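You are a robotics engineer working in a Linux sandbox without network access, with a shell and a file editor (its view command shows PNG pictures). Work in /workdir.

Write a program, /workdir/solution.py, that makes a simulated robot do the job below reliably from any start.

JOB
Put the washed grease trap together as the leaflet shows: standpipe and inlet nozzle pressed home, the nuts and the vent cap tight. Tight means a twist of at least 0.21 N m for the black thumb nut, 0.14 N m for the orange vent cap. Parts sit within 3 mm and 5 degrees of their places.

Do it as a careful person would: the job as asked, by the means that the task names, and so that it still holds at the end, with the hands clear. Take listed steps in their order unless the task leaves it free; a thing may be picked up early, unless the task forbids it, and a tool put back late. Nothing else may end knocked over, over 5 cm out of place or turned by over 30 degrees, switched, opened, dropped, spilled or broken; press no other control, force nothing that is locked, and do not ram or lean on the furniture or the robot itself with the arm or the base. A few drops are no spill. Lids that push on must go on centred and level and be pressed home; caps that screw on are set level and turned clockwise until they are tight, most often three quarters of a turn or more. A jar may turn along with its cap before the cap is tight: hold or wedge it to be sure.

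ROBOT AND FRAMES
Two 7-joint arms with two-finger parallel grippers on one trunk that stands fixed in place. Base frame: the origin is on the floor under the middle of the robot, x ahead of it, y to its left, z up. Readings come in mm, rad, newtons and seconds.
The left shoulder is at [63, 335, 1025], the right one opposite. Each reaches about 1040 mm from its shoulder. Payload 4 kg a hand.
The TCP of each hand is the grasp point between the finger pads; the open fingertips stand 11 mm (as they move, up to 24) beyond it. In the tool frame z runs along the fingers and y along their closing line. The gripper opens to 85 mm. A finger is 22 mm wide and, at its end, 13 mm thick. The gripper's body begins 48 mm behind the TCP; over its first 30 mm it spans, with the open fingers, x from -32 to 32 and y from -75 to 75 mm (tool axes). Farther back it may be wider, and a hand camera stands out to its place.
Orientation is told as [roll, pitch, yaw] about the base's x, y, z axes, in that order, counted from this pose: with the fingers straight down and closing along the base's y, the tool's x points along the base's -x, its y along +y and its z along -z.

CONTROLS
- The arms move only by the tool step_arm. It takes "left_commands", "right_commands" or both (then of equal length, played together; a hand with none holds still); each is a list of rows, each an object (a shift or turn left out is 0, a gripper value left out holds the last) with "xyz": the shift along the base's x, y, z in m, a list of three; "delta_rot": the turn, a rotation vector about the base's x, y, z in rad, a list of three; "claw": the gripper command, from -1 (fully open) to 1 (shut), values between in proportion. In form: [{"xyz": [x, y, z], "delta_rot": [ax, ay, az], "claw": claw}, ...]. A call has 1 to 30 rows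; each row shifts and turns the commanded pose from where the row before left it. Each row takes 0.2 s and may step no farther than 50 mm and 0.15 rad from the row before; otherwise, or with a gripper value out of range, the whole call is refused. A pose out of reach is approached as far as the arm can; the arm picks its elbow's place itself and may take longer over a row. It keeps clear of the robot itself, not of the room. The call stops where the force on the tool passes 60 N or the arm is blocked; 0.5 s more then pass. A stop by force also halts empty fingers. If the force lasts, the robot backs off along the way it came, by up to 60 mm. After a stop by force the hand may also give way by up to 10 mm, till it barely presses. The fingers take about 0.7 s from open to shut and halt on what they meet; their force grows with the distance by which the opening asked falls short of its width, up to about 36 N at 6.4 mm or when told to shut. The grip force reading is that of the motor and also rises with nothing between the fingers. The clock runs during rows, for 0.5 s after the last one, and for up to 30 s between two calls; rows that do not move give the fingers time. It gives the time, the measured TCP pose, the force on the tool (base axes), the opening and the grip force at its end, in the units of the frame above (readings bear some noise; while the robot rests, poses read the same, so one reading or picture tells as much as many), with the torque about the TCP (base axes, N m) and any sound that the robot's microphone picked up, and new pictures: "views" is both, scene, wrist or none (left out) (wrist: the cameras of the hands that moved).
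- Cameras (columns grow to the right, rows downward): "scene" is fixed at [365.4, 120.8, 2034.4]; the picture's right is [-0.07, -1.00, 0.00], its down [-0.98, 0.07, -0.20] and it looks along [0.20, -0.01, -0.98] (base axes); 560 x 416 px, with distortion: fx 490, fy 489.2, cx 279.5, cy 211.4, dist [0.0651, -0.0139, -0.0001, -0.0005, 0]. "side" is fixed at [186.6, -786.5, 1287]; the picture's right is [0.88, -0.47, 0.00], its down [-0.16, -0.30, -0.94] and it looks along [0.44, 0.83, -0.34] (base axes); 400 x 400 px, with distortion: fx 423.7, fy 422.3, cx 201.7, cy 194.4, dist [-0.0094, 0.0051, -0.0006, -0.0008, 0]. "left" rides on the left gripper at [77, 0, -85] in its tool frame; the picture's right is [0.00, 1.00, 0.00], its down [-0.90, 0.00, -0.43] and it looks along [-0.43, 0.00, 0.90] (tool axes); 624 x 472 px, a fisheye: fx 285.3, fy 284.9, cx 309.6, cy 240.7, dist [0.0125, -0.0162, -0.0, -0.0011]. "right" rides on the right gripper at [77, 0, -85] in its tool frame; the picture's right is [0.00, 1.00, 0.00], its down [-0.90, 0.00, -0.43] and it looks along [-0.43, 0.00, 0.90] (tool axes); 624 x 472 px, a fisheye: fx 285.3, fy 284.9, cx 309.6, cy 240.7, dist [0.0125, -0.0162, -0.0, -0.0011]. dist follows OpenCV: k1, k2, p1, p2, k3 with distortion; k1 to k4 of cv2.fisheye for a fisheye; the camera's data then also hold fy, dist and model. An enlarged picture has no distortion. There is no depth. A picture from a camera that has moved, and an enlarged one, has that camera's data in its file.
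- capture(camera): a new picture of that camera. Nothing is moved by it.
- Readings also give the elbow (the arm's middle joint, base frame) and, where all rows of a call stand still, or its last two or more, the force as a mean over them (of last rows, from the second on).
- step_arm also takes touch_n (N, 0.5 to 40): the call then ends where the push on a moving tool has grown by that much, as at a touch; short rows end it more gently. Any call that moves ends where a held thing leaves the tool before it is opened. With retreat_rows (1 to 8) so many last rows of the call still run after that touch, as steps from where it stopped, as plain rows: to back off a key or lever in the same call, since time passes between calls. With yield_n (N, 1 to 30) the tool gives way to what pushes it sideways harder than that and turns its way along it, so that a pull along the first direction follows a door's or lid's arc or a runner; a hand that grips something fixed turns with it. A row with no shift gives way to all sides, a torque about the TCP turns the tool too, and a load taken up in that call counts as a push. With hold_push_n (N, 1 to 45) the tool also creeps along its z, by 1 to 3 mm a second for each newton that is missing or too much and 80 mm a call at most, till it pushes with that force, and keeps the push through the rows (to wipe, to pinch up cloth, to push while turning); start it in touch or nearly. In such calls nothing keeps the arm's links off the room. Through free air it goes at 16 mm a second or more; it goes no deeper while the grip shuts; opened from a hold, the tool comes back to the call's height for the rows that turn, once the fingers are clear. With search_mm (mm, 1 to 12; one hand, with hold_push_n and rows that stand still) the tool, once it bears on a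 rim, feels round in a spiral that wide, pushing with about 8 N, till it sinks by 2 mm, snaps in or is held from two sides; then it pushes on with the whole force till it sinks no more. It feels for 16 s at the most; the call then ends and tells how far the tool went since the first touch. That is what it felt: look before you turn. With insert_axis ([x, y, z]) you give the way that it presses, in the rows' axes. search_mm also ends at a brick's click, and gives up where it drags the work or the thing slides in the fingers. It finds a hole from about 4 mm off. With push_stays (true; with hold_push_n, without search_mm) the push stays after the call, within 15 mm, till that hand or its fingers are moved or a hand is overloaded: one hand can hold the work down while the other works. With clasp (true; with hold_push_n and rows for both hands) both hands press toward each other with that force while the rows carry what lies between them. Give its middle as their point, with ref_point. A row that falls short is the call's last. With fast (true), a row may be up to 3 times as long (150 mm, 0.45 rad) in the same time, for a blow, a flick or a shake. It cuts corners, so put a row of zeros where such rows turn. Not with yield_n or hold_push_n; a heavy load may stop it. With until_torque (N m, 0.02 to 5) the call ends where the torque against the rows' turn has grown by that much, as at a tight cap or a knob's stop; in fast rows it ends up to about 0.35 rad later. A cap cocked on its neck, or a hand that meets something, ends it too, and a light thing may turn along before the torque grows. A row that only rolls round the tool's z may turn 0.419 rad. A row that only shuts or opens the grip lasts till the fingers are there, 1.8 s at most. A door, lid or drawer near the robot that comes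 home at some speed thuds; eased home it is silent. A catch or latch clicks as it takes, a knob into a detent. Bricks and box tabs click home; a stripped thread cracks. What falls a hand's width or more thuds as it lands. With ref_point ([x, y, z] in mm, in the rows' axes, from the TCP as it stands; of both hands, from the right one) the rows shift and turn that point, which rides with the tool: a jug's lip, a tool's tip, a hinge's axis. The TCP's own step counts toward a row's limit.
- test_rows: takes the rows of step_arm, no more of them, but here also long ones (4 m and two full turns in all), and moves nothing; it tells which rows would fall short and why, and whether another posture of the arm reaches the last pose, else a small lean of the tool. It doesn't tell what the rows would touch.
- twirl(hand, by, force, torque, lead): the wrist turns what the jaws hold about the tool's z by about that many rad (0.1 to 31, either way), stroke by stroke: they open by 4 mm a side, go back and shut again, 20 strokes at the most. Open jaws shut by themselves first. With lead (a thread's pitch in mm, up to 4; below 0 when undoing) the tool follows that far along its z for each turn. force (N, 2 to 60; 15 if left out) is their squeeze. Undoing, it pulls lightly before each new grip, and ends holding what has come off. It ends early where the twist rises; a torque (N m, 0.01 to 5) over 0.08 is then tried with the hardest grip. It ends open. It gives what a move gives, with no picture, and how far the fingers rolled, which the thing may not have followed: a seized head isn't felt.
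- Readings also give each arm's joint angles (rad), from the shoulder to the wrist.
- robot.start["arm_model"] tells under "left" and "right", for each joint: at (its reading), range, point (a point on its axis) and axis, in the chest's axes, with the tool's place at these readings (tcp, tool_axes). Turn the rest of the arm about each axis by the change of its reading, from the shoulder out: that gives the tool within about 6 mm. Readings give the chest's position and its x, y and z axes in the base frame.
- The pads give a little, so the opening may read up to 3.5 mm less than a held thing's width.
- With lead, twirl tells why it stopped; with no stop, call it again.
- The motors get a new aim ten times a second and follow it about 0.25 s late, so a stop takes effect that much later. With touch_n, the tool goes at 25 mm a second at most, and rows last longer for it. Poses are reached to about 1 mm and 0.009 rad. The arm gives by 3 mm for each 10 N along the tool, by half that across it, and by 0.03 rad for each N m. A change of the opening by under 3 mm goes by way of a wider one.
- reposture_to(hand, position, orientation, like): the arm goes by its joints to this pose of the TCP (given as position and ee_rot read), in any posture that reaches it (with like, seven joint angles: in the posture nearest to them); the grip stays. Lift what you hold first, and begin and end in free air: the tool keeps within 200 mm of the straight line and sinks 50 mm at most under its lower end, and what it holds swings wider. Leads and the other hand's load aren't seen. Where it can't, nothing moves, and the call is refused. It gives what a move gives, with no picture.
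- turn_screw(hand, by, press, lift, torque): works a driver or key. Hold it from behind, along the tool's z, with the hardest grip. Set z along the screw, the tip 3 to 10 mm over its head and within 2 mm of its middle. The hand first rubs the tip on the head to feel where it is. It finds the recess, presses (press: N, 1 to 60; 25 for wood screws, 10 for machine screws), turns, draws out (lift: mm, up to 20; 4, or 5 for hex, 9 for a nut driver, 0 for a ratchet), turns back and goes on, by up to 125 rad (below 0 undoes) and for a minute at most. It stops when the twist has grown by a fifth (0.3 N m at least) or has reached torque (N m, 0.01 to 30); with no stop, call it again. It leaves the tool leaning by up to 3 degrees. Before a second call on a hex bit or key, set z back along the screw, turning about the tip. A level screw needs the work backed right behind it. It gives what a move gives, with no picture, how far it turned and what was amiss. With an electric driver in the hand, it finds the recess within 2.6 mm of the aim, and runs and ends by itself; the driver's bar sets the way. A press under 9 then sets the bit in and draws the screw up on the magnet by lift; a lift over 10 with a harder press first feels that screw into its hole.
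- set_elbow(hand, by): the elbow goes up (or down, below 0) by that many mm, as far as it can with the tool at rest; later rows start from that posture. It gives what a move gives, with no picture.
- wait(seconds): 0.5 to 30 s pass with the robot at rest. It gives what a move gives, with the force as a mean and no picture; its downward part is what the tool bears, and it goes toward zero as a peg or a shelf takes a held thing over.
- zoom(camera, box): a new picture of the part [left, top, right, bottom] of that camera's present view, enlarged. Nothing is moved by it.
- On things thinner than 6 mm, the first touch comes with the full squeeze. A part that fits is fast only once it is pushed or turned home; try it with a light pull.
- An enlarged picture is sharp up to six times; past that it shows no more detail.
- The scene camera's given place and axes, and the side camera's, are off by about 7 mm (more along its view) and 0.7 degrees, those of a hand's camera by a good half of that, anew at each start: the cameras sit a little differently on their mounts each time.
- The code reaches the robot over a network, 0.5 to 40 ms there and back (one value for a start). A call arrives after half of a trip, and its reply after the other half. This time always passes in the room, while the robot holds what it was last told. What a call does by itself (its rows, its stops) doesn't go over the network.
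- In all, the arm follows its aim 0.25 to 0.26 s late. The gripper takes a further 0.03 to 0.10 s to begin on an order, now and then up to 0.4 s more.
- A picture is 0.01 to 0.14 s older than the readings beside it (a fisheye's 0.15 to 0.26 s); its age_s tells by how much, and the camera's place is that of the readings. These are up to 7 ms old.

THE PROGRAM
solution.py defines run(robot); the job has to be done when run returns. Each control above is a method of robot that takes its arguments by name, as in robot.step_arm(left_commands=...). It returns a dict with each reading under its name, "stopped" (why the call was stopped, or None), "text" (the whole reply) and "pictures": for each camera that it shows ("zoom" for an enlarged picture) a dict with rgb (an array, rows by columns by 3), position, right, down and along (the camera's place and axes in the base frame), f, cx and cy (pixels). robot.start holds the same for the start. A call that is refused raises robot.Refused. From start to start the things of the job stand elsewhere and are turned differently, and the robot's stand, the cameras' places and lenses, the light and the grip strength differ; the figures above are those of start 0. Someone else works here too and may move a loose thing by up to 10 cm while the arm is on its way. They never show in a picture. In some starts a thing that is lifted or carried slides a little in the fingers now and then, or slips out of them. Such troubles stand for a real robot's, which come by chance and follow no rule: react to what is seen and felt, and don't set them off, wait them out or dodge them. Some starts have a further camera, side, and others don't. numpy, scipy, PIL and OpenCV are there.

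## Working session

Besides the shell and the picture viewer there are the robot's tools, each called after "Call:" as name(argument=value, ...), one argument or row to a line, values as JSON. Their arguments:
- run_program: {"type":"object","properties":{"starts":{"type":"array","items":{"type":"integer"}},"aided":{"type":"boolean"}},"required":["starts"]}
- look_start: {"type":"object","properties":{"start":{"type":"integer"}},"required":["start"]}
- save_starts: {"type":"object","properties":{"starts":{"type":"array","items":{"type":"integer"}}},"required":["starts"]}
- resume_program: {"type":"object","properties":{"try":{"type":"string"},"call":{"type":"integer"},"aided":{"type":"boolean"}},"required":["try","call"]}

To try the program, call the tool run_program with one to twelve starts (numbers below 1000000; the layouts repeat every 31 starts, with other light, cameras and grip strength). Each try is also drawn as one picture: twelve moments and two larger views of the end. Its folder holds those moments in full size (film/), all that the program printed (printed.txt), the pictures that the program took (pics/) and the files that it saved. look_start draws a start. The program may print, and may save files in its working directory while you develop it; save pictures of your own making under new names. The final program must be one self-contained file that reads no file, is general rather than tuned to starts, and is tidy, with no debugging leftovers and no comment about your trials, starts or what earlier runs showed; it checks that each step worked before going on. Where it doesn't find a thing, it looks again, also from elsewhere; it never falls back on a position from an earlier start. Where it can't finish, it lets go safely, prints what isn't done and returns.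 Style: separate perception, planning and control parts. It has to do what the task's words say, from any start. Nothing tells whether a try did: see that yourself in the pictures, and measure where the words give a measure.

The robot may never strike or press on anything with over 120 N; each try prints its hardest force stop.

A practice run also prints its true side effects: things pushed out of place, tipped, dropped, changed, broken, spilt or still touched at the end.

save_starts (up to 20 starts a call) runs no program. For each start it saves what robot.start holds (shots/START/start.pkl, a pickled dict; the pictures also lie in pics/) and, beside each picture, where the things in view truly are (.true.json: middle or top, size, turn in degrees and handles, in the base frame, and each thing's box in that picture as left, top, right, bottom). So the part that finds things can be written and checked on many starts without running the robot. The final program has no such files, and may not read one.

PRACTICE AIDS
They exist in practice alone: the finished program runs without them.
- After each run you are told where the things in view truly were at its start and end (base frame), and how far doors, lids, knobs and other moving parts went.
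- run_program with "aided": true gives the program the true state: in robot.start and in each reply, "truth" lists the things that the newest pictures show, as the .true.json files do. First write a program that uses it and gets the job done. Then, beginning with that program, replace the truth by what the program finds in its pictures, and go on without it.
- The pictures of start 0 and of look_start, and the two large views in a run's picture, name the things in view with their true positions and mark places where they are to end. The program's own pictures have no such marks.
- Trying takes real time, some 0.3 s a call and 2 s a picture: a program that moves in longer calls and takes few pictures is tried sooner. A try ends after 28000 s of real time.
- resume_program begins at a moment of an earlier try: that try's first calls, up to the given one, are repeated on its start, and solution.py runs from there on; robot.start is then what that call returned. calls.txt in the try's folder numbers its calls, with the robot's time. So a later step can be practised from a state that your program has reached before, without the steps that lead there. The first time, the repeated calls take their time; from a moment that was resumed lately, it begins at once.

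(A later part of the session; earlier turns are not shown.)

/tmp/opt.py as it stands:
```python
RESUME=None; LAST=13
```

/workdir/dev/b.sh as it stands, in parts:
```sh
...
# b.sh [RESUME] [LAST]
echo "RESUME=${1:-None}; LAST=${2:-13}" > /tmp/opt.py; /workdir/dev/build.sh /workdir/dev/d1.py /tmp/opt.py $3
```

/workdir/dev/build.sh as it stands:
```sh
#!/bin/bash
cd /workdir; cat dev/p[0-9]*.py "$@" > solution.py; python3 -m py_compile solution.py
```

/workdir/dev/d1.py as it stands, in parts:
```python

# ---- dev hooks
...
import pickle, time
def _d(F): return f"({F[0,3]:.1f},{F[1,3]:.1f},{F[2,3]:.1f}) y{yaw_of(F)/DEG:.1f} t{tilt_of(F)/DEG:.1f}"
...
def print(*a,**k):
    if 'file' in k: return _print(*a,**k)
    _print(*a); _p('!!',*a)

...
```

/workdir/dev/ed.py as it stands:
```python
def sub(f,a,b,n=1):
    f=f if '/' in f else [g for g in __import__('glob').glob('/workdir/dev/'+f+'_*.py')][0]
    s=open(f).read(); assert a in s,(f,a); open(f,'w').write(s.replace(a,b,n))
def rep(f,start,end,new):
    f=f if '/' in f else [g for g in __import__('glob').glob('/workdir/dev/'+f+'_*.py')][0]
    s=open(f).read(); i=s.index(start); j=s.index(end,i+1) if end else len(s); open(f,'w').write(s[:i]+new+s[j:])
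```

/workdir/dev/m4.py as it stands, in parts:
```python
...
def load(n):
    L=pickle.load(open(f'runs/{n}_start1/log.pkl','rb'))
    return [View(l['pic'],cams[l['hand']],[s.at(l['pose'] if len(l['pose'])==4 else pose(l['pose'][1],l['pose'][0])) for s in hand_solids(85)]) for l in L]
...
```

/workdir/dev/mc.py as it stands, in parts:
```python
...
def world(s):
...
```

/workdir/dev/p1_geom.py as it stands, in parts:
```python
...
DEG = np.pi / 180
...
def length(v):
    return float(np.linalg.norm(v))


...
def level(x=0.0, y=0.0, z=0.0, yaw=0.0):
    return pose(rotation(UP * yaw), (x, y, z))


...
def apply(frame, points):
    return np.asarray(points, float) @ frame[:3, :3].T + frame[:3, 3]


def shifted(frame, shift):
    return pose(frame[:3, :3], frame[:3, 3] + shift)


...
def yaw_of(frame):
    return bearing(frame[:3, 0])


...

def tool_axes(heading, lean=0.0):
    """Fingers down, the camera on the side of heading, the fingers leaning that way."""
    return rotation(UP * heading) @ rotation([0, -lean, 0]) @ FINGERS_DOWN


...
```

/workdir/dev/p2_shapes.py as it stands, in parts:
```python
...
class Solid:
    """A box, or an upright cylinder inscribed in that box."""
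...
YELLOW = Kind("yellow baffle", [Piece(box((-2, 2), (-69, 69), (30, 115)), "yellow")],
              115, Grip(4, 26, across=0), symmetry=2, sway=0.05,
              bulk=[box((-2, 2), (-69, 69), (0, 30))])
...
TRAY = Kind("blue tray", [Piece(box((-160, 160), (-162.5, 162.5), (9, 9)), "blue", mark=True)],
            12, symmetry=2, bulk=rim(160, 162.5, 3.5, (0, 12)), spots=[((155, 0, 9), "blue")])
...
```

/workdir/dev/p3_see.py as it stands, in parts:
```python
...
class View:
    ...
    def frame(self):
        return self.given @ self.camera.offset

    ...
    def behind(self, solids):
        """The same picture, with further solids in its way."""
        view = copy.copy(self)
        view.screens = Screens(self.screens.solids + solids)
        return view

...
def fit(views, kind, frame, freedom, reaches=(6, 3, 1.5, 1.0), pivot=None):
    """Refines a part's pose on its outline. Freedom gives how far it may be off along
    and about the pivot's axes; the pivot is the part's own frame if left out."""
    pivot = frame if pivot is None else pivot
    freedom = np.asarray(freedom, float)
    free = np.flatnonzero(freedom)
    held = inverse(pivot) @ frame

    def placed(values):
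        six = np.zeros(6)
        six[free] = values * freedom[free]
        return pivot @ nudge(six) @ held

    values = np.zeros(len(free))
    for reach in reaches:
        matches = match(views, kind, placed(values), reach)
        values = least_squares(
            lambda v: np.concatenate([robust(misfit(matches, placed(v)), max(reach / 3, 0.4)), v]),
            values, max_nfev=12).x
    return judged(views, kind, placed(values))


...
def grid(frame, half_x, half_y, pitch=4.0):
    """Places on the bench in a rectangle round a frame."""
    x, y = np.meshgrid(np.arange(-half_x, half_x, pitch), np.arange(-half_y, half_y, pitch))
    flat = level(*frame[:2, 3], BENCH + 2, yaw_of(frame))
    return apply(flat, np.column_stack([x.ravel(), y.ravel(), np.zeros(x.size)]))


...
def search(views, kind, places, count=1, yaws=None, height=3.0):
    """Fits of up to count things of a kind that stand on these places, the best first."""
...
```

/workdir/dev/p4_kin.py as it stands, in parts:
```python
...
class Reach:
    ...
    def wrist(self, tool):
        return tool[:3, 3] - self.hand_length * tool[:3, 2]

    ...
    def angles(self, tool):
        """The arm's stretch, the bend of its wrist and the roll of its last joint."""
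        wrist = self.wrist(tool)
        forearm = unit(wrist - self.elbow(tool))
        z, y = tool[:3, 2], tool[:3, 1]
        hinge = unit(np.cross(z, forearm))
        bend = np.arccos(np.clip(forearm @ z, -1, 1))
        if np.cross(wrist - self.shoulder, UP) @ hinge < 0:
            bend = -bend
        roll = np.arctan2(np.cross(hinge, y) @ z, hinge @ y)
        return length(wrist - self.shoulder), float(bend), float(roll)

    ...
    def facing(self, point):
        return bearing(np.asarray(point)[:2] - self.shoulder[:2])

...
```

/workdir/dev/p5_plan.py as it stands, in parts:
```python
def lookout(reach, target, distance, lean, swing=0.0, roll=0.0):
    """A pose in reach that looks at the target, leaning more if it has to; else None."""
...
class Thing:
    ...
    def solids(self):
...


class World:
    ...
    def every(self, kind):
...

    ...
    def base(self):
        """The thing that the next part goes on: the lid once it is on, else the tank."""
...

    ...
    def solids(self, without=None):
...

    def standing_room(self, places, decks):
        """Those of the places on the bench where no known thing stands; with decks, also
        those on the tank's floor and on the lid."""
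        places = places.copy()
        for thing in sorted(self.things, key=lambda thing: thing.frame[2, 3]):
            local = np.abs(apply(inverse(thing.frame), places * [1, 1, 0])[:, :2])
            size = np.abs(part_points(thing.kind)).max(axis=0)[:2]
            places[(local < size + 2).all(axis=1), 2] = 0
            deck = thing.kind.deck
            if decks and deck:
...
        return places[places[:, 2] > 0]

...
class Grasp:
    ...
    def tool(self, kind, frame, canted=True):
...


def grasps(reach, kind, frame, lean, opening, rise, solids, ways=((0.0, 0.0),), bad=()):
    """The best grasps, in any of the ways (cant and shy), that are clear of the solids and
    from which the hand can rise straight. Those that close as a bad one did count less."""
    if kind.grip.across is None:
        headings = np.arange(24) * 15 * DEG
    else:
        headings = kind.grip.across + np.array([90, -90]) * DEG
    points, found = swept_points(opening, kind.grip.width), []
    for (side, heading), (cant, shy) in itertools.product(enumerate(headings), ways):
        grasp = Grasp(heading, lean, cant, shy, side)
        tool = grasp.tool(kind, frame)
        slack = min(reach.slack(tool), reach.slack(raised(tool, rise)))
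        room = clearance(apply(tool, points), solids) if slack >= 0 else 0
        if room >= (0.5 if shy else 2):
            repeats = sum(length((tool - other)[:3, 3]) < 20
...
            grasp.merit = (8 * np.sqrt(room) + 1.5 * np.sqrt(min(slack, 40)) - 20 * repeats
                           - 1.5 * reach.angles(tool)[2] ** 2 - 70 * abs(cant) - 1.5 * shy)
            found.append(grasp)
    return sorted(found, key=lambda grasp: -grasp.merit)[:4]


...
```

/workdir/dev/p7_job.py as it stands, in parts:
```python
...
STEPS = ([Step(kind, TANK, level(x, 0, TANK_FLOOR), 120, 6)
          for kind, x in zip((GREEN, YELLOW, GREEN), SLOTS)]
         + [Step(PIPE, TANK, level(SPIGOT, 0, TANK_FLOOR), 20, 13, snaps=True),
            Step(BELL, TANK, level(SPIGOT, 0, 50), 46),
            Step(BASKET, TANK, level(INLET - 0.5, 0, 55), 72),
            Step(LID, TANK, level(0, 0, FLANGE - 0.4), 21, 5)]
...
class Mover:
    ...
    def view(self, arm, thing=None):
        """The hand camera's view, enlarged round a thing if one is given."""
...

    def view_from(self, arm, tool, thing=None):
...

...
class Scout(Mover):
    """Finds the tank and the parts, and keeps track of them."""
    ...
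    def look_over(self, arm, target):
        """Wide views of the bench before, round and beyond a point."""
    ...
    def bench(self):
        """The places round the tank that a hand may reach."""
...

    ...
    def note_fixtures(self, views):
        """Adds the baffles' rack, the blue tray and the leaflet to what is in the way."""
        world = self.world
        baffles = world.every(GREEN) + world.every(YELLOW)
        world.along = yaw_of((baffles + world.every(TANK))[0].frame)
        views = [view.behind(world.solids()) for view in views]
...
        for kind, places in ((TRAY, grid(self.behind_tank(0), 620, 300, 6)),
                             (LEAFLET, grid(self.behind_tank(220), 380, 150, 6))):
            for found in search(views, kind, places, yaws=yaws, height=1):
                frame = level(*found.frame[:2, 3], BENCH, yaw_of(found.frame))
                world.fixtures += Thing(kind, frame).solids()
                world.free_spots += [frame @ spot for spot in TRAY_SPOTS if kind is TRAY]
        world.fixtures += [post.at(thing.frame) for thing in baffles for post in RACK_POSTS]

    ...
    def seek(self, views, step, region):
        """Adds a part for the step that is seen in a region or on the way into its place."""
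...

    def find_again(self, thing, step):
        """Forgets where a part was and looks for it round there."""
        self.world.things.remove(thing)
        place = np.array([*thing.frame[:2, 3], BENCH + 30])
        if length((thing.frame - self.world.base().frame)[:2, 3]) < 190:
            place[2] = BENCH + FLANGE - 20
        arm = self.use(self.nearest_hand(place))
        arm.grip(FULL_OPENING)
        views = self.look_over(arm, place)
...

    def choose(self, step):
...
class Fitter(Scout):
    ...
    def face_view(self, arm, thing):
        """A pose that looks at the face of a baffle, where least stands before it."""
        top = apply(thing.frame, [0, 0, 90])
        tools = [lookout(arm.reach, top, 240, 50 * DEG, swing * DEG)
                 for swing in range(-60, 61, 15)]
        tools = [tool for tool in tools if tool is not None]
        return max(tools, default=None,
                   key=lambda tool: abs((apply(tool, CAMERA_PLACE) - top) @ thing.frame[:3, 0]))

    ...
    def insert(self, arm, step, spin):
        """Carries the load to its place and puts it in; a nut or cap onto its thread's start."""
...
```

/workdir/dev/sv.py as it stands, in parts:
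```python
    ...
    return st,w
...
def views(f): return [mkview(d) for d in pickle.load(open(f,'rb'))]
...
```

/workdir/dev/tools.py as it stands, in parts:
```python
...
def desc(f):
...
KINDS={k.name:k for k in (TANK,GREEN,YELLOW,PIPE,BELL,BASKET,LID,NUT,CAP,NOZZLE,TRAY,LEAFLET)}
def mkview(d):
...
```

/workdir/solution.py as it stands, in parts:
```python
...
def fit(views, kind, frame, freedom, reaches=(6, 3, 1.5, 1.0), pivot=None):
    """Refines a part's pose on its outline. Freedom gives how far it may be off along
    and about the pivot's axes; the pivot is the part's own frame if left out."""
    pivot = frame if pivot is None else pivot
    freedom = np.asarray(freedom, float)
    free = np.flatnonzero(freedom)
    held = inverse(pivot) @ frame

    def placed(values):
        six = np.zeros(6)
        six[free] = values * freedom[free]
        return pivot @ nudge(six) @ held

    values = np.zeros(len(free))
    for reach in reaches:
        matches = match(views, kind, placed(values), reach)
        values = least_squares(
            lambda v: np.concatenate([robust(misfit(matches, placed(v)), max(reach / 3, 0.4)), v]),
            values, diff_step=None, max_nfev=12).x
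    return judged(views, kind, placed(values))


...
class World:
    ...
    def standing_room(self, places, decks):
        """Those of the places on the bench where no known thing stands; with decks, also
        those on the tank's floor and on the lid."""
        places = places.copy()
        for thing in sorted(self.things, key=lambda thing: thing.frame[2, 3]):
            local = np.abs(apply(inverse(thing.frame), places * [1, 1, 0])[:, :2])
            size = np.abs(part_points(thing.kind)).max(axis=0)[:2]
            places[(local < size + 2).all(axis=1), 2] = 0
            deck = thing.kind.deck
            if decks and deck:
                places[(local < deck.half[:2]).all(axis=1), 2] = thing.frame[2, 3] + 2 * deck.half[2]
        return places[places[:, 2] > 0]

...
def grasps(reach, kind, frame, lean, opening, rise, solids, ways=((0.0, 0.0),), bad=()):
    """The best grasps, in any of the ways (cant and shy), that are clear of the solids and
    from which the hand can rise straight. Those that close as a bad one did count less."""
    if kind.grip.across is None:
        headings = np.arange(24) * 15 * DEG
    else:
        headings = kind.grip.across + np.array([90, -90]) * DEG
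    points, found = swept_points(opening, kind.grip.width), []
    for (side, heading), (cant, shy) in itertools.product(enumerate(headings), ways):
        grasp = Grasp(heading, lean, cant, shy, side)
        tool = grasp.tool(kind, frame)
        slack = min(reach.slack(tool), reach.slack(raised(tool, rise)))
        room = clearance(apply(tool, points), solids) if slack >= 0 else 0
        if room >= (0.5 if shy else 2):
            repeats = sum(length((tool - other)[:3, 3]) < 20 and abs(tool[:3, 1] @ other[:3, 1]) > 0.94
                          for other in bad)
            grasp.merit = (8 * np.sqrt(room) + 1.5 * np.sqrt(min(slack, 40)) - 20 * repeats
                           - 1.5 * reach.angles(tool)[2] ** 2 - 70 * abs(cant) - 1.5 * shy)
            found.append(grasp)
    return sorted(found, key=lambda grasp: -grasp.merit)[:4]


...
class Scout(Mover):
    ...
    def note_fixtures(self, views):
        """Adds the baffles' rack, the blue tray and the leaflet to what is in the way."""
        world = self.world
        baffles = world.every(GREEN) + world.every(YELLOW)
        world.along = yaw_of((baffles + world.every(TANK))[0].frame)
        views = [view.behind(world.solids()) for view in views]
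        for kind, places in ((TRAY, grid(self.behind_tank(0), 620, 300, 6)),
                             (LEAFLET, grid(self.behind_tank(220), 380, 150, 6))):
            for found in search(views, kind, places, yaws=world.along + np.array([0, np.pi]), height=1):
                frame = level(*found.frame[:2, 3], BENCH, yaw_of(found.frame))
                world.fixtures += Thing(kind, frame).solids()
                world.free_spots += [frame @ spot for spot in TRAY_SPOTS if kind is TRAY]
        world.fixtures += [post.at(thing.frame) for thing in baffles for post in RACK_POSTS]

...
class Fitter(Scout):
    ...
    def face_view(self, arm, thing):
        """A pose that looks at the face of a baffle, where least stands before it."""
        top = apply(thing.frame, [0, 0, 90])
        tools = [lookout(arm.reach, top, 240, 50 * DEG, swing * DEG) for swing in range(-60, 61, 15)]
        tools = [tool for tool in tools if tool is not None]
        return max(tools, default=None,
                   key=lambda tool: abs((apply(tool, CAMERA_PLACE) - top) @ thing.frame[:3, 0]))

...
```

```bash
cd /workdir; python3 - <<'E'
import sys; sys.path.insert(0,'dev')
from ed import *
rep('p1','def tilt_of','def tool_axes','')
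sub('p4','''        wrist = self.wrist(tool)
        return shifted(tool, apply(level(*self.shoulder, self.facing(wrist)), [355, 0, 445]) - wrist)
''','''        wrist = self.wrist(tool)
        place = apply(level(*self.shoulder, self.facing(wrist)), [355, 0, 445])
        return shifted(tool, place - wrist)
''')
sub('p5','''                places[(local < deck.half[:2]).all(axis=1), 2] = thing.frame[2, 3] + 2 * deck.half[2]
''','''                on_deck = (local < deck.half[:2]).all(axis=1)
                places[on_deck, 2] = thing.frame[2, 3] + 2 * deck.half[2]
''')
sub('p5','''            repeats = sum(length((tool - other)[:3, 3]) < 20 and abs(tool[:3, 1] @ other[:3, 1]) > 0.94
                          for other in bad)
''','''            repeats = sum(length((tool - other)[:3, 3]) < 20
                          and abs(tool[:3, 1] @ other[:3, 1]) > 0.94 for other in bad)
''')
sub('p7','''            for found in search(views, kind, places, yaws=world.along + np.array([0, np.pi]), height=1):
''','''            for found in search(views, kind, places, yaws=yaws, height=1):
''')
sub('p7','''        views = [view.behind(world.solids()) for view in views]
        for kind, places in ((TRAY''','''        views = [view.behind(world.solids()) for view in views]
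        yaws = world.along + np.array([0, np.pi])
        for kind, places in ((TRAY''')
sub('p7','''        tools = [lookout(arm.reach, top, 240, 50 * DEG, swing * DEG) for swing in range(-60, 61, 15)]
''','''        tools = [lookout(arm.reach, top, 240, 50 * DEG, swing * DEG)
                 for swing in range(-60, 61, 15)]
''')
sub('p7','''        views = self.look_over(arm, place)
        self.seek(views + [self.view_from(arm, tool) for tool in [
            lookout(arm.reach, place, 260, 25 * DEG, 0.6 * arm.reach.side)] if tool is not None],
            step, grid(thing.frame, 220, 220))
''','''        views = self.look_over(arm, place)
        closer = lookout(arm.reach, place, 260, 25 * DEG, 0.6 * arm.reach.side)
        if closer is not None:
            views.append(self.view_from(arm, closer))
        self.seek(views, step, grid(thing.frame, 220, 220))
''')
sub('p3','values, diff_step=None, max_nfev=12','values, max_nfev=12')
sub('dev/d1.py','# ---- dev hooks\n','# ---- dev hooks\ndef tilt_of(frame): return float(np.arccos(np.clip(frame[2, 2], -1, 1)))\n')
E
awk 'length>100 {print FILENAME": "FNR": "length}' dev/p[0-9]*.py; cat dev/b.sh; grep -n tilt_of dev/*.py | cut -c1-80
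```

```text
#!/bin/bash
# b.sh [RESUME] [LAST]
echo "RESUME=${1:-None}; LAST=${2:-13}" > /tmp/opt.py; /workdir/dev/build.sh /workdir/dev/d1.py /tmp/opt.py $3
dev/d1.py:4:def tilt_of(frame): return float(np.arccos(np.clip(frame[2, 2], -1, 
dev/d1.py:6:def _d(F): return f"({F[0,3]:.1f},{F[1,3]:.1f},{F[2,3]:.1f}) y{yaw_o
dev/tools.py:25:    return f"{F[:3,3]} yaw {yaw_of(F)/DEG:.2f} tilt {tilt_of(F)/
```

```bash
cd /workdir; sed -n 20,60p runs/023_start7/log.txt | cut -c1-230; echo; grep -n -B8 -A6 "left the tool" runs/021_start1/log.txt | cut -c1-230; sed -n 1,30p dev/tools.py
```

```text
219/1436 c115   picked w 4.0 f 26.1
234/1470 c122  fit4 look_at_load green baffle (617.9,-34.3,1004.2) y90.9 t0.2 s0.95 n341 d[-0.1  0.2  0.7] | err [-0.2 -0.5  0.7] y-0.1 t0
238/1479 c126  fit5 track_base tank (618.1,-68.9,840.0) y-88.8 t0.0 s0.99 n340 d[ 0.4 -0.1  0. ] | err [0.1 0.1 0. ] y0.2 t0
243/1492 c131  fit6 look_at_load green baffle (617.9,-34.6,975.3) y90.9 t0.2 s0.94 n334 d[-0.2  0.   0.6] | err [-0.2  0.3  0.8] y-0.1 t0
255/1518 c141   lower gap -2.9 xy [0.4 1. ] F [-0.4, -0.3, -0.7]
266/1538 c143   lower gap -0.0 xy [0.8 0.6] F [0.0, 0.1, 4.5]
275/1556 c152  fit7 check green baffle (617.7,-34.2,847.5) y91.1 t0.1 s1.00 n412 d[-0.2  0.   0.5] | err [-0.3 -0.3  1. ] y0.1 t0
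275/1556 c152 ===== STEP 1 yellow baffle at call 152
275/1556 c152 PLAN yellow baffle (581.2,-385.5,844.4) y90.2 t2.7 -> (617.9,-72.8,847.0) y-88.9 t0.0 right head 0 lean 10 cant 0 end 1 m35
290/1577 c159  fit8 reach_round yellow baffle (581.0,-385.3,842.6) y90.1 t2.5 s1.00 n303 d[-0.2  0.2 -1.8] | err [-1.   0.2 -1. ] y0.1 t3
296/1585 c163  fit9 reach_round yellow baffle (581.0,-385.4,842.5) y90.1 t2.5 s1.00 n438 d[-0. -0. -0.] | err [-1.   0.2 -1. ] y0.1 t3
296/1585 c163  fit10 reach_round yellow baffle (580.9,-385.5,842.6) y90.1 t2.6 s1.00 n298 d[-0.1 -0.1  0. ] | err [-1.1  0.1 -1. ] y0.1 t3
300/1594 c166   picked w 4.1 f 26.1
308/1612 c171  fit11 look_at_load yellow baffle (620.1,-70.9,1003.3) y90.9 t0.2 s0.95 n305 d[0.3 0.2 1.6] | err [ 0.  -0.1 -0.2] y-0.1 t0
311/1623 c175  fit12 track_base tank (618.2,-68.7,840.0) y-88.8 t0.0 s0.99 n279 d[0.4 0.1 0. ] | err [ 0.2  0.3 -0. ] y0.2 t0
317/1636 c180  fit13 look_at_load yellow baffle (620.5,-73.3,974.4) y91.4 t0.3 s0.96 n267 d[0.5 0.  1.5] | err [-0.9 -0.3 -0.1] y0.4 t0
322/1647 c183   lower gap -2.0 xy [ 0.5 -0.7] F [0.1, 0.0, -0.9]
328/1659 c184    # step_arm ['touch_n'] stopped in row 25 (right hand): the held thing left the tool
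329/1660 c185 !! the yellow baffle slipped out of the fingers; looking again
341/1676 c190    @ TRUTH moved yellow baffle [ 621.  -73. 1032.] -> [618. -72. 904.] tilt 0
346/1683 c193  search yellow baffle: []
410/1779 c227  search yellow baffle: []
474/1873 c259    # step_arm [] right hand out of reach, approached as far as the arm can: row 6 (row 6: joint 1 at its end (1 is at the shoulder); short by 5.0 mm and 0.035 rad)
484/1892 c263  search yellow baffle: []
545/1984 c294  search yellow baffle: []
545/1984 c294 !! no yellow baffle was found; trying again
610/2087 c328  search yellow baffle: []
675/2182 c362  search yellow baffle: []
744/2283 c395  search yellow baffle: []
744/2283 c395 !! no yellow baffle was found; trying again
810/2383 c429  search yellow baffle: []
873/2473 c461    # step_arm [] right hand out of reach, approached as far as the arm can: row 6 (row 6: joint 1 at its end (1 is at the shoulder); short by 5.0 mm and 0.035 rad)
884/2494 c465  search yellow baffle: []
945/2587 c496  search yellow baffle: []
945/2587 c496 !! no yellow baffle was found; trying again
1010/2675 c530  search yellow baffle: []
1075/2767 c564  search yellow baffle: []
1143/2860 c597  search yellow baffle: []
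1143/2860 c597 !! Stopped: no yellow baffle was found. Not done: yellow baffle, green baffle, standpipe, siphon bell, strainer basket, lid, thumb nut, thumb nut, thumb nut, thumb nut, vent cap, inlet nozzle.
1150/2868 c598 ===== STEP 13 end, MB 660.232

228-1681/2143 c995  fit148 check vent cap (592.1,-76.0,967.0) y0.0 t0.0 s0.84 n100 d[-2.6 -3.2 -3.7] | err [-1.9 -3.  -5.5] t0
229-1690/2149 c1001  fit149 track_base lid (599.5,14.8,964.1) y-93.1 t0.0 s0.81 n293 d[-0.6 -2.   1. ] | err [ 0.5 -0.2 -0.4] y-0.1 t0
230-1690/2149 c1001 !! the vent cap is 7 mm from its place; trying again
231-1690/2151 c1001 PLAN vent cap (592.1,-76.0,967.0) y0.0 t0.0 -> (594.7,-72.1,971.6) y-93.1 t0.0 right head 30 lean 10 cant 0 end 27 m26
232-1697/2155 c1005  fit150 reach_round vent cap (593.5,-73.2,969.3) y0.0 t0.0 s0.78 n50 d[1.5 2.8 2.3] | err [-0.5 -0.2 -3.2] t0
233-1701/2158 c1009  fit151 reach_round vent cap (594.1,-72.9,970.7) y0.0 t0.0 s0.79 n100 d[0.5 0.3 1.4] | err [ 0.1  0.1 -1.8] t0
234-1701/2158 c1009  fit152 reach_round vent cap (593.5,-73.3,970.1) y0.0 t0.0 s0.86 n50 d[-0.5 -0.3 -0.6] | err [-0.5 -0.3 -2.4] t0
235-1705/2162 c1013   picked w 29.9 f 34.1
236:1707/2166 c1015    # step_arm [] stopped in row 2 (right hand): the held thing left the tool
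237-1707/2166 c1015 !! the vent cap slipped out of the fingers; looking again
238:1708/2167 c1016    # step_arm [] stopped in row 1 (right hand): the held thing left the tool
import sys,pickle,json,glob,time; sys.path[:0]=['/workdir','/workdir/dev']
import types,numpy as np,cv2,mont
S=types.ModuleType('S'); sys.modules['S']=S
exec(compile(''.join(open(f).read() for f in sorted(glob.glob('/workdir/dev/p[0-9]*.py'))),'S','exec'),S.__dict__)
from S import *
np.set_printoptions(suppress=True,linewidth=170,precision=2)
def draw(view,items,crop=True,size=460,screens=False):
    im=view.data['rgb']; pts=[]
    for k,f in items:
        l=outline(view,k,f); pts.append(view.project(apply(f,l.points)))
    P=np.vstack(pts) if pts else np.zeros((0,2))
    if crop and len(P):
        c=(P.min(0)+P.max(0))/2; r=np.ptp(P,axis=0).max()/2*1.25+8
    else: c=np.array(im.shape[1::-1])/2; r=max(im.shape[:2])/2
    s=size/2/r; M=np.array([[s,0,size/2-s*c[0]],[0,s,size/2-s*c[1]]])
    o=cv2.warpAffine(im,M,(size,size),flags=cv2.INTER_CUBIC)
    for p in P: cv2.circle(o,tuple(np.round(M@[*p,1]).astype(int).tolist()),1,(255,0,255),-1)
    if screens:
        for b in view.screens.solids:
            q=view.project(b.corners()); 
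            if np.abs(q).max()<3000: cv2.polylines(o,[cv2.convexHull((np.c_[q,np.ones(len(q))]@M.T).astype(np.int32))],True,(0,255,255))
    return o
def desc(f):
    F=f.frame if hasattr(f,'support') else f
    return f"{F[:3,3]} yaw {yaw_of(F)/DEG:.2f} tilt {tilt_of(F)/DEG:.2f}"+(f" sup {f.support:.2f} n {f.count}" if hasattr(f,'support') else '')
KINDS={k.name:k for k in (TANK,GREEN,YELLOW,PIPE,BELL,BASKET,LID,NUT,CAP,NOZZLE,TRAY,LEAFLET)}
def mkview(d):
    c=Camera(d['pic']); c.gains=d['gains']; c.gauge(d['err'])
    return View(d['pic'],c,[Solid(*s) for s in d['screens']])
def loadfit(run,n):
```

```bash
cd /workdir; ls runs/023_start7/*.pkl | grep -v fit; sed -n 30,70p dev/tools.py; cat dev/sv2.py; sed -n 80,120p dev/d1.py
```

```text
runs/023_start7/state00.pkl
runs/023_start7/state01.pkl
runs/023_start7/survey100.pkl
runs/023_start7/survey227.pkl
runs/023_start7/survey263.pkl
runs/023_start7/survey294.pkl
runs/023_start7/survey328.pkl
runs/023_start7/survey362.pkl
runs/023_start7/survey395.pkl
runs/023_start7/survey429.pkl
runs/023_start7/survey465.pkl
runs/023_start7/survey496.pkl
runs/023_start7/survey530.pkl
runs/023_start7/survey564.pkl
runs/023_start7/survey597.pkl
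def loadfit(run,n):
    r=glob.glob(f'/workdir/runs/{run}*')[0]
    d=pickle.load(open(f'{r}/fit{n:03d}.pkl','rb')); d['views']=[mkview(v) for v in d['views']]; d['kind']=KINDS[d['kind']]
    return d
def showfits(run,ns,out='/workdir/v/f.png',size=420,cols=4,crop=True):
    ims=[]
    for n in ns:
        d=loadfit(run,n)
        for v in d['views']:
            o=draw(v,[(d['kind'],d['frame'])],crop,size); cv2.putText(o,f"{n} {d['who']}",(4,14),0,.5,(255,255,0),1); ims.append(o)
    sheet(ims,out,cols)
def sheet(ims,out,cols=4):
    cols=min(cols,len(ims)); ims=list(ims)+[np.zeros_like(ims[0])]*(-len(ims)%cols)
    cv2.imwrite(out,np.vstack([np.hstack(ims[i:i+cols]) for i in range(0,len(ims),cols)])[...,::-1])
if __name__=='__main__':
    ims=[]; run=None
    for a in sys.argv[1:]:
        if '_' in a: run=a; continue
        d=loadfit(run,int(a))
        for v in d['views']:
            o=draw(v,[(d['kind'],d['frame'])],True,400); cv2.putText(o,f"{a} {d['who']}",(4,14),0,.5,(255,255,0),1); ims.append(o)
    sheet(ims,'/workdir/v/f.png',4)
import sys; sys.path.insert(0,'/workdir/dev')
from sv import *
import S,types
lp=S.likely_poses; last=[None]
def lp2(*a): last[0]=lp(*a); return last[0]
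S.likely_poses=lp2
for run in sys.argv[1:]:
    st,w0=state(run); V0=views(surveys(run)[0]); T=truth(int(run.split('start')[1])); print(run)
    f=Scout(types.SimpleNamespace(start=st['start'])); f.reaches={h:f.arms[h].reach for h in st['reaches']}
    w=f.world; w.things=w0.every(TANK); w.along=yaw_of(w.base().frame)
    for kind,n in [(LID, 1), (YELLOW, 1), (GREEN, 2), (BASKET, 1),(PIPE, 1), (BELL, 1), (NOZZLE, 1), (CAP, 1), (NUT, 4)]:
        if kind is PIPE:
            t=time.process_time(); f.note_fixtures(V0); print('   fixtures',len(w.fixtures),len(w0.fixtures),f'{time.process_time()-t:.0f}s')
        V=[v.behind(w.solids()) for v in V0]; places=w.standing_room(f.bench(),False)
        t=time.process_time(); R=search(V,kind,places,n+1,kind.yaws() if kind.symmetry else [w.along]); out=[]
        key=kind.name.replace('lid','trap lid').replace('vent ','')
        for r in R:
            d=min(length(np.array(t['centre'][:2])-r.frame[:2,3]) for t in T if key in t['name'])
            rank=min([i for i,F in enumerate(last[0]) if length((F-r.frame)[:2,3])<8]+[99])
            out.append(f"{r.support:.2f}/{r.count}#{rank}"+(f" e{d:.0f}" if d<15 else f" FALSE{r.frame[:2,3].round()}"))
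        w.things+=[Thing(kind,r.frame) for r in R[:n]]
        print(f'   {kind.name} {time.process_time()-t:.0f}s',out,flush=True)
def _do2(self,step):
    _dump(self,[s is step for s in STEPS].index(True)); return _do(self,step)
Fitter.do=_do2
_run=run
RESUME=None; LAST=13
def run(robot):
    global STEPS_TODO
    if RESUME is None:
        _START[0]=robot.start
        if LAST==13: return _run(robot)
        f=Fitter(robot); f.find_tank(); f.survey(); first=0
    else:
        import glob,types
        st=pickle.load(open(f'/workdir/runs/{RESUME[0]}/state{RESUME[1]:02d}.pkl','rb'))
        _START[0]=st['start']
        f=Fitter(types.SimpleNamespace(start=st['start'])); f.link.robot=robot; f.link.latest=robot.start; f.link.n=st['call']; _L[0]=f.link
        K={k.name:k for k in (TANK,GREEN,YELLOW,PIPE,BELL,BASKET,LID,NUT,CAP,NOZZLE)}
        w=f.world; w.things=[Thing(K[n],F,b) for n,F,b in st['things']]; w.fixtures=[Solid(*s) for s in st['fix']]; w.free_spots=st['spots']
        for n,e in st['cams'].items(): f.eyes.cameras[n].gauge(e)
        f.reaches={h:f.arms[h].reach for h in st['reaches']}; f.gauged=st['gauged']; f.posts=st.get('posts',{})
        for h,a in st['aims'].items(): f.arms[h].aim=a
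        if 'left_position' not in robot.start: f.link.call('wait',seconds=0.5)
        first=RESUME[1]
    for step in STEPS[first:LAST]: f.do(step)
    _dump(f,LAST)
def _go(r,s,arm,goal):
    if arm.wound or not r: _p('  WOUND' if r else '  SHORT',arm.hand,np.round(arm.reading('joint angles'),1),_d(goal))
_wrap(Mover,'go',_go)
_wrap(Arm,'reposture',lambda r,a,g:_p('  reposture',a.hand,r,np.round(a.reading('joint angles'),1)))
```

```bash
cd /workdir; cat dev/sv.py | head -30; cat > /tmp/t.py <<'E'
import sys; sys.path.insert(0,'/workdir/dev')
from sv import *
import S,types
run='023_start7'
st=pickle.load(open(f'/workdir/runs/{run}/state01.pkl','rb'))
f=Scout(types.SimpleNamespace(start=st['start'])); f.reaches={h:f.arms[h].reach for h in st['reaches']}
w=f.world; w.things=[Thing(KINDS[n],F,b) for n,F,b in st['things']]; w.fixtures=[Solid(*s) for s in st['fix']]
w.along=yaw_of(w.base().frame)
y=w.every(YELLOW)[0]; w.things.remove(y)
for n in (227,263,294):
    V=[mkview(v) for v in pickle.load(open(f'/workdir/runs/{run}/survey{n}.pkl','rb'))]
    t=time.process_time()
    f.seek(V,STEPS[1],grid(y.frame,220,220) if 0 else f.bench())
    print(n,[desc(t.frame) for t in w.every(YELLOW)],time.process_time()-t)
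    for t in w.every(YELLOW): w.things.remove(t)
E
python3 /tmp/t.py
```

```text
import sys; sys.path.insert(0,'/workdir/dev')
from tools import *
def state(run,i=0):
    st=pickle.load(open(f'/workdir/runs/{run}/state{i:02d}.pkl','rb')); w=World()
    w.things=[Thing(KINDS[n],F,b) for n,F,b in st['things']]; w.fixtures=[Solid(*s) for s in st['fix']]; w.free_spots=st['spots']
    return st,w
def surveys(run):
    fs=sorted(glob.glob(f'/workdir/runs/{run}/survey*.pkl'),key=lambda s:int(s.split('survey')[1][:-4]))
    return fs
def views(f): return [mkview(d) for d in pickle.load(open(f,'rb'))]
def truth(s):
    T={}
    for f in glob.glob(f'/workdir/shots/{s%31}/pics/*.true.json'):
        for t in json.load(open(f))['things']: T[(t['name'],tuple(np.round(np.array(t['centre'])/10)))]=t
    return list(T.values())Traceback (most recent call last):
  File "/tmp/t.py", line 14, in <module>
    print(n,[desc(t.frame) for t in w.every(YELLOW)],time.process_time()-t)
             ~~~~^^^^^^^^^
  File "/workdir/dev/tools.py", line 25, in desc
    return f"{F[:3,3]} yaw {yaw_of(F)/DEG:.2f} tilt {tilt_of(F)/DEG:.2f}"+(f" sup {f.support:.2f} n {f.count}" if hasattr(f,'support') else '')
                                                     ^^^^^^^
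NameError: name 'tilt_of' is not defined
```

```bash
cd /workdir; sed -i 's/^from S import \*/from S import *\ndef tilt_of(frame): return float(np.arccos(np.clip(frame[2, 2], -1, 1)))/' dev/tools.py; python3 /tmp/t.py
```

```text
227 ['[616.93 -71.13 847.3 ] yaw 91.26 tilt 0.36'] 10.492720833
263 ['[615.88 -71.3  847.53] yaw 91.29 tilt 0.41'] 12.348389885
294 ['[616.3  -72.5  847.79] yaw 91.18 tilt 0.23'] 10.519369272000002
```

```bash
cd /workdir; dev/b.sh None 13 dev/x8.py
```

```text
(no output)
```

Call:
run_program(
  starts=[16,17,19,41,65,97,132],
  aided=true,
)

```text
start 16: the program ran to its end; ended at 867 s after 509 calls; force stops 0; side effects: none; picture: runs/027_start16/film.png
truly, at the start (base frame, mm): steel grease trap tank middle [644.0, 70.0, 912.0], turned -90.0 degrees; green baffle middle [632.0, -143.0, 901.0], turned -90.0 degrees; yellow baffle middle [632.0, -233.0, 901.0], turned -90.0 degrees; green baffle middle [632.0, -188.0, 901.0], turned -90.0 degrees; red siphon bell middle [656.0, -343.0, 870.0], turned 171.0 degrees; steel strainer basket middle [774.0, -272.0, 875.0], turned -161.0 degrees; grey trap lid middle [760.0, 415.0, 859.0], turned -90.0 degrees; white standpipe middle [778.0, -87.0, 884.0], turned -145.0 degrees; black thumb nut middle [628.0, 274.0, 852.0], turned -65.0 degrees; black thumb nut middle [676.0, 670.0, 848.0], turned -24.0 degrees; black thumb nut middle [628.0, 522.0, 852.0], turned 92.0 degrees; black thumb nut middle [574.0, 338.0, 852.0], turned -13.0 degrees; blue inlet nozzle middle [571.0, -362.0, 871.0], turned -175.0 degrees; orange vent cap middle [592.0, 655.0, 849.0], turned -137.0 degrees
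truly, at the end (base frame, mm): steel grease trap tank middle [644.0, 70.0, 912.0], turned -90.0 degrees; green baffle middle [645.0, 104.0, 904.0], turned -90.0 degrees; yellow baffle middle [645.0, 66.0, 905.0], turned -90.0 degrees; green baffle middle [644.0, 28.0, 904.0], turned -90.0 degrees; red siphon bell middle [657.0, -348.0, 870.0], turned 172.0 degrees; steel strainer basket middle [775.0, -276.0, 875.0], turned -160.0 degrees; grey trap lid middle [760.0, 415.0, 859.0], turned -90.0 degrees; white standpipe middle [778.0, -87.0, 884.0], turned -145.0 degrees; black thumb nut middle [628.0, 274.0, 852.0], turned -65.0 degrees; black thumb nut middle [676.0, 670.0, 848.0], turned -24.0 degrees; black thumb nut middle [628.0, 522.0, 852.0], turned 92.0 degrees; black thumb nut middle [574.0, 338.0, 852.0], turned -13.0 degrees; blue inlet nozzle middle [572.0, -368.0, 871.0], turned -175.0 degrees; orange vent cap middle [592.0, 655.0, 849.0], turned -137.0 degrees
no hand can take the standpipe to its place; trying again
no hand can take the standpipe to its place; trying again
no hand can take the standpipe to its place; trying again
no hand can take the standpipe to its place; trying again
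Stopped: no hand can take the standpipe to its place. Not done: standpipe, siphon bell, strainer basket, lid, thumb nut, thumb nut, thumb nut, thumb nut, vent cap, inlet nozzle.

start 17: the program ran to its end; ended at 1679 s after 970 calls; force stops 0; side effects: none; picture: runs/027_start17/film.png
truly, at the start (base frame, mm): steel grease trap tank middle [587.0, -24.0, 912.0], turned -92.0 degrees; green baffle middle [582.0, -243.0, 901.0], turned -90.0 degrees; yellow baffle middle [582.0, -333.0, 901.0], turned -90.0 degrees; green baffle middle [582.0, -288.0, 901.0], turned -90.0 degrees; red siphon bell middle [629.0, -528.0, 866.0], turned 61.0 degrees; steel strainer basket middle [732.0, -300.0, 875.0], turned 0.0 degrees; grey trap lid middle [710.0, 315.0, 859.0], turned -90.0 degrees; white standpipe middle [702.0, -425.0, 888.0], turned -90.0 degrees; black thumb nut middle [584.0, 179.0, 852.0], turned -78.0 degrees; black thumb nut middle [544.0, 228.0, 852.0], turned -3.0 degrees; black thumb nut middle [576.0, 449.0, 852.0], turned 46.0 degrees; black thumb nut middle [472.0, 404.0, 848.0], turned -107.0 degrees; blue inlet nozzle middle [562.0, -435.0, 871.0], turned -36.0 degrees; orange vent cap middle [534.0, 370.0, 853.0], turned 79.0 degrees
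truly, at the end (base frame, mm): steel grease trap tank middle [587.0, -24.0, 912.0], turned -92.0 degrees; green baffle middle [589.0, 10.0, 904.0], turned -92.0 degrees; yellow baffle middle [587.0, -28.0, 904.0], turned -92.0 degrees; green baffle middle [586.0, -65.0, 904.0], turned -93.0 degrees; red siphon bell middle [583.0, -112.0, 916.0], turned 163.0 degrees; steel strainer basket middle [591.0, 60.0, 926.0], turned -92.0 degrees; grey trap lid middle [587.0, -24.0, 980.0], turned -92.0 degrees; white standpipe middle [583.0, -112.0, 891.0], turned 13.0 degrees; black thumb nut middle [507.0, 85.0, 978.0], turned 118.0 degrees; black thumb nut middle [666.0, -132.0, 978.0], turned -76.0 degrees; black thumb nut middle [499.0, -125.0, 978.0], turned -135.0 degrees; black thumb nut middle [675.0, 78.0, 978.0], turned 177.0 degrees; blue inlet nozzle middle [590.0, 59.0, 996.0], turned 21.0 degrees; orange vent cap middle [584.0, -112.0, 982.0], turned 33.0 degrees

start 19: the program ran to its end; ended at 1734 s after 993 calls; force stops 0; side effects: none; picture: runs/027_start19/film.png
truly, at the start (base frame, mm): steel grease trap tank middle [579.0, 16.0, 912.0], turned -94.0 degrees; green baffle middle [582.0, -193.0, 901.0], turned -90.0 degrees; yellow baffle middle [582.0, -283.0, 901.0], turned -90.0 degrees; green baffle middle [582.0, -238.0, 901.0], turned -90.0 degrees; red siphon bell middle [567.0, -359.0, 870.0], turned -41.0 degrees; steel strainer basket middle [732.0, -250.0, 875.0], turned 0.0 degrees; grey trap lid middle [710.0, 365.0, 859.0], turned -90.0 degrees; white standpipe middle [715.0, -398.0, 888.0], turned -33.0 degrees; black thumb nut middle [572.0, 248.0, 852.0], turned 99.0 degrees; black thumb nut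 middle [558.0, 300.0, 852.0], turned -10.0 degrees; black thumb nut middle [472.0, 262.0, 848.0], turned -104.0 degrees; black thumb nut middle [505.0, 556.0, 848.0], turned 97.0 degrees; blue inlet nozzle middle [613.0, -472.0, 867.0], turned -85.0 degrees; orange vent cap middle [584.0, 478.0, 853.0], turned -18.0 degrees; grey draining tray middle [642.0, -295.0, 857.0], turned -90.0 degrees
truly, at the end (base frame, mm): steel grease trap tank middle [579.0, 16.0, 912.0], turned -94.0 degrees; green baffle middle [583.0, 50.0, 904.0], turned -94.0 degrees; yellow baffle middle [580.0, 13.0, 904.0], turned -94.0 degrees; green baffle middle [576.0, -26.0, 904.0], turned -94.0 degrees; steel strainer basket middle [585.0, 100.0, 926.0], turned -94.0 degrees; grey trap lid middle [579.0, 17.0, 980.0], turned -94.0 degrees; white standpipe middle [574.0, -72.0, 891.0], turned 53.0 degrees; black thumb nut middle [656.0, -94.0, 978.0], turned 123.0 degrees; black thumb nut middle [670.0, 115.0, 978.0], turned -74.0 degrees; black thumb nut middle [502.0, 126.0, 978.0], turned -159.0 degrees; black thumb nut middle [489.0, -83.0, 978.0], turned -67.0 degrees; blue inlet nozzle middle [585.0, 100.0, 996.0], turned -25.0 degrees; orange vent cap middle [573.0, -71.0, 982.0], turned 45.0 degrees
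the thumb nut is not between the fingers; looking again

start 41: the program ran to its end; ended at 1669 s after 997 calls; force stops 0; side effects: none; picture: runs/027_start41/film.png
truly, at the start (base frame, mm): steel grease trap tank middle [394.0, -515.0, 912.0], turned -133.0 degrees; green baffle middle [240.0, -654.0, 901.0], turned -135.0 degrees; yellow baffle middle [176.0, -718.0, 901.0], turned -135.0 degrees; green baffle middle [208.0, -686.0, 901.0], turned -135.0 degrees; red siphon bell middle [96.0, -781.0, 870.0], turned 107.0 degrees; steel strainer basket middle [305.0, -800.0, 875.0], turned -45.0 degrees; grey trap lid middle [725.0, -350.0, 859.0], turned -135.0 degrees; white standpipe middle [407.0, -721.0, 884.0], turned -129.0 degrees; black thumb nut middle [527.0, -293.0, 852.0], turned -17.0 degrees; black thumb nut middle [780.0, -75.0, 848.0], turned 133.0 degrees; black thumb nut middle [602.0, -291.0, 852.0], turned -105.0 degrees; black thumb nut middle [656.0, -85.0, 848.0], turned 168.0 degrees; blue inlet nozzle middle [190.0, -885.0, 871.0], turned 40.0 degrees; orange vent cap middle [797.0, -135.0, 849.0], turned 92.0 degrees; blue draining tray middle [684.0, -309.0, 846.0], turned -135.0 degrees
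truly, at the end (base frame, mm): steel grease trap tank middle [393.0, -514.0, 912.0], turned -132.0 degrees; green baffle middle [416.0, -490.0, 904.0], turned -132.0 degrees; yellow baffle middle [391.0, -518.0, 904.0], turned -132.0 degrees; green baffle middle [365.0, -546.0, 904.0], turned -132.0 degrees; red siphon bell middle [334.0, -578.0, 916.0], turned 67.0 degrees; steel strainer basket middle [449.0, -453.0, 926.0], turned 48.0 degrees; grey trap lid middle [394.0, -514.0, 980.0], turned -132.0 degrees; white standpipe middle [334.0, -579.0, 891.0], turned 164.0 degrees; black thumb nut middle [401.0, -380.0, 978.0], turned -66.0 degrees; black thumb nut middle [260.0, -536.0, 978.0], turned -22.0 degrees; black thumb nut middle [385.0, -648.0, 978.0], turned 178.0 degrees; black thumb nut middle [526.0, -493.0, 978.0], turned 170.0 degrees; blue inlet nozzle middle [450.0, -452.0, 996.0], turned 103.0 degrees; orange vent cap middle [334.0, -579.0, 982.0], turned 35.0 degrees; grey draining tray middle [210.0, -769.0, 857.0], turned -135.0 degrees
the siphon bell is not between the fingers; looking again

start 65: the program ran to its end; ended at 1754 s after 1030 calls; force stops 0; side effects: none; picture: runs/027_start65/film.png
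truly, at the start (base frame, mm): steel grease trap tank middle [615.0, 71.0, 912.0], turned -92.0 degrees; green baffle middle [582.0, -143.0, 901.0], turned -90.0 degrees; yellow baffle middle [582.0, -233.0, 901.0], turned -90.0 degrees; green baffle middle [582.0, -188.0, 901.0], turned -90.0 degrees; red siphon bell middle [563.0, -318.0, 870.0], turned 66.0 degrees; steel strainer basket middle [732.0, -200.0, 875.0], turned 0.0 degrees; grey trap lid middle [710.0, 415.0, 859.0], turned -90.0 degrees; white standpipe middle [722.0, -330.0, 888.0], turned 11.0 degrees; black thumb nut middle [584.0, 299.0, 852.0], turned 170.0 degrees; black thumb nut middle [475.0, 580.0, 848.0], turned -5.0 degrees; black thumb nut middle [464.0, 351.0, 848.0], turned -112.0 degrees; black thumb nut middle [524.0, 638.0, 848.0], turned -111.0 degrees; blue inlet nozzle middle [586.0, -458.0, 867.0], turned 90.0 degrees; orange vent cap middle [530.0, 316.0, 853.0], turned -147.0 degrees
truly, at the end (base frame, mm): steel grease trap tank middle [614.0, 71.0, 912.0], turned -93.0 degrees; green baffle middle [617.0, 105.0, 904.0], turned -93.0 degrees; yellow baffle middle [614.0, 68.0, 904.0], turned -93.0 degrees; green baffle middle [613.0, 29.0, 904.0], turned -93.0 degrees; red siphon bell middle [610.0, -15.0, 916.0], turned 153.0 degrees; steel strainer basket middle [619.0, 156.0, 926.0], turned -93.0 degrees; grey trap lid middle [614.0, 70.0, 980.0], turned -93.0 degrees; white standpipe middle [610.0, -17.0, 891.0], turned 99.0 degrees; black thumb nut middle [536.0, 180.0, 978.0], turned 171.0 degrees; black thumb nut middle [703.0, 172.0, 978.0], turned -32.0 degrees; black thumb nut middle [693.0, -38.0, 978.0], turned 170.0 degrees; black thumb nut middle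 [525.0, -30.0, 978.0], turned 142.0 degrees; blue inlet nozzle middle [618.0, 153.0, 996.0], turned 118.0 degrees; orange vent cap middle [609.0, -18.0, 982.0], turned -179.0 degrees

start 97: the program ran to its end; ended at 1833 s after 1052 calls; force stops 0; side effects: none; picture: runs/027_start97/film.png
truly, at the start (base frame, mm): steel grease trap tank middle [638.0, -72.0, 912.0], turned -89.0 degrees; green baffle middle [582.0, -293.0, 901.0], turned -90.0 degrees; yellow baffle middle [582.0, -383.0, 901.0], turned -90.0 degrees; green baffle middle [582.0, -338.0, 901.0], turned -90.0 degrees; red siphon bell middle [672.0, -478.0, 870.0], turned -91.0 degrees; steel strainer basket middle [732.0, -350.0, 875.0], turned 0.0 degrees; grey trap lid middle [710.0, 265.0, 859.0], turned -90.0 degrees; white standpipe middle [706.0, -602.0, 884.0], turned 98.0 degrees; black thumb nut middle [582.0, 158.0, 852.0], turned 83.0 degrees; black thumb nut middle [508.0, 485.0, 848.0], turned -125.0 degrees; black thumb nut middle [622.0, 500.0, 848.0], turned 40.0 degrees; black thumb nut middle [472.0, 303.0, 848.0], turned 75.0 degrees; blue inlet nozzle middle [540.0, -470.0, 871.0], turned 37.0 degrees; orange vent cap middle [518.0, 376.0, 853.0], turned -79.0 degrees
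truly, at the end (base frame, mm): steel grease trap tank middle [637.0, -71.0, 912.0], turned -88.0 degrees; green baffle middle [636.0, -37.0, 904.0], turned -88.0 degrees; yellow baffle middle [638.0, -75.0, 904.0], turned -88.0 degrees; green baffle middle [638.0, -113.0, 904.0], turned -88.0 degrees; steel strainer basket middle [635.0, 14.0, 926.0], turned 92.0 degrees; grey trap lid middle [637.0, -71.0, 980.0], turned -88.0 degrees; black thumb nut middle [549.0, 31.0, 978.0], turned 29.0 degrees; black thumb nut middle [556.0, -179.0, 978.0], turned 172.0 degrees; black thumb nut middle [717.0, 37.0, 978.0], turned -49.0 degrees; black thumb nut middle [724.0, -173.0, 978.0], turned 38.0 degrees; blue inlet nozzle middle [634.0, 12.0, 996.0], turned 85.0 degrees; orange vent cap middle [641.0, -159.0, 982.0], turned -106.0 degrees
the strainer basket was not gripped as it should be; looking again

start 132: the program ran to its end; ended at 1644 s after 965 calls; force stops 0; side effects: none; picture: runs/027_start132/film.png
truly, at the start (base frame, mm): steel grease trap tank middle [599.0, -77.0, 912.0], turned -87.0 degrees; green baffle middle [582.0, -293.0, 901.0], turned -90.0 degrees; yellow baffle middle [582.0, -383.0, 901.0], turned -90.0 degrees; green baffle middle [582.0, -338.0, 901.0], turned -90.0 degrees; red siphon bell middle [542.0, -453.0, 870.0], turned -147.0 degrees; steel strainer basket middle [732.0, -350.0, 875.0], turned 0.0 degrees; grey trap lid middle [710.0, 265.0, 859.0], turned -90.0 degrees; white standpipe middle [707.0, -461.0, 888.0], turned -30.0 degrees; black thumb nut middle [477.0, 508.0, 848.0], turned -90.0 degrees; black thumb nut middle [473.0, 156.0, 848.0], turned -110.0 degrees; black thumb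 nut middle [633.0, 503.0, 848.0], turned -165.0 degrees; black thumb nut middle [562.0, 301.0, 852.0], turned 8.0 degrees; blue inlet nozzle middle [573.0, -608.0, 867.0], turned -162.0 degrees; orange vent cap middle [542.0, 385.0, 853.0], turned -90.0 degrees; blue draining tray middle [652.0, 265.0, 846.0], turned -90.0 degrees
truly, at the end (base frame, mm): steel grease trap tank middle [598.0, -76.0, 912.0], turned -87.0 degrees; green baffle middle [596.0, -43.0, 904.0], turned -87.0 degrees; steel strainer basket middle [595.0, 8.0, 926.0], turned 93.0 degrees; grey trap lid middle [598.0, -76.0, 980.0], turned -87.0 degrees; white standpipe middle [603.0, -164.0, 891.0], turned 78.0 degrees; black thumb nut middle [520.0, -185.0, 978.0], turned 171.0 degrees; black thumb nut middle [509.0, 25.0, 978.0], turned 172.0 degrees; black thumb nut middle [677.0, 33.0, 978.0], turned 114.0 degrees; black thumb nut middle [687.0, -177.0, 978.0], turned -56.0 degrees; blue inlet nozzle middle [594.0, 7.0, 996.0], turned -100.0 degrees; orange vent cap middle [602.0, -164.0, 982.0], turned 168.0 degrees
```

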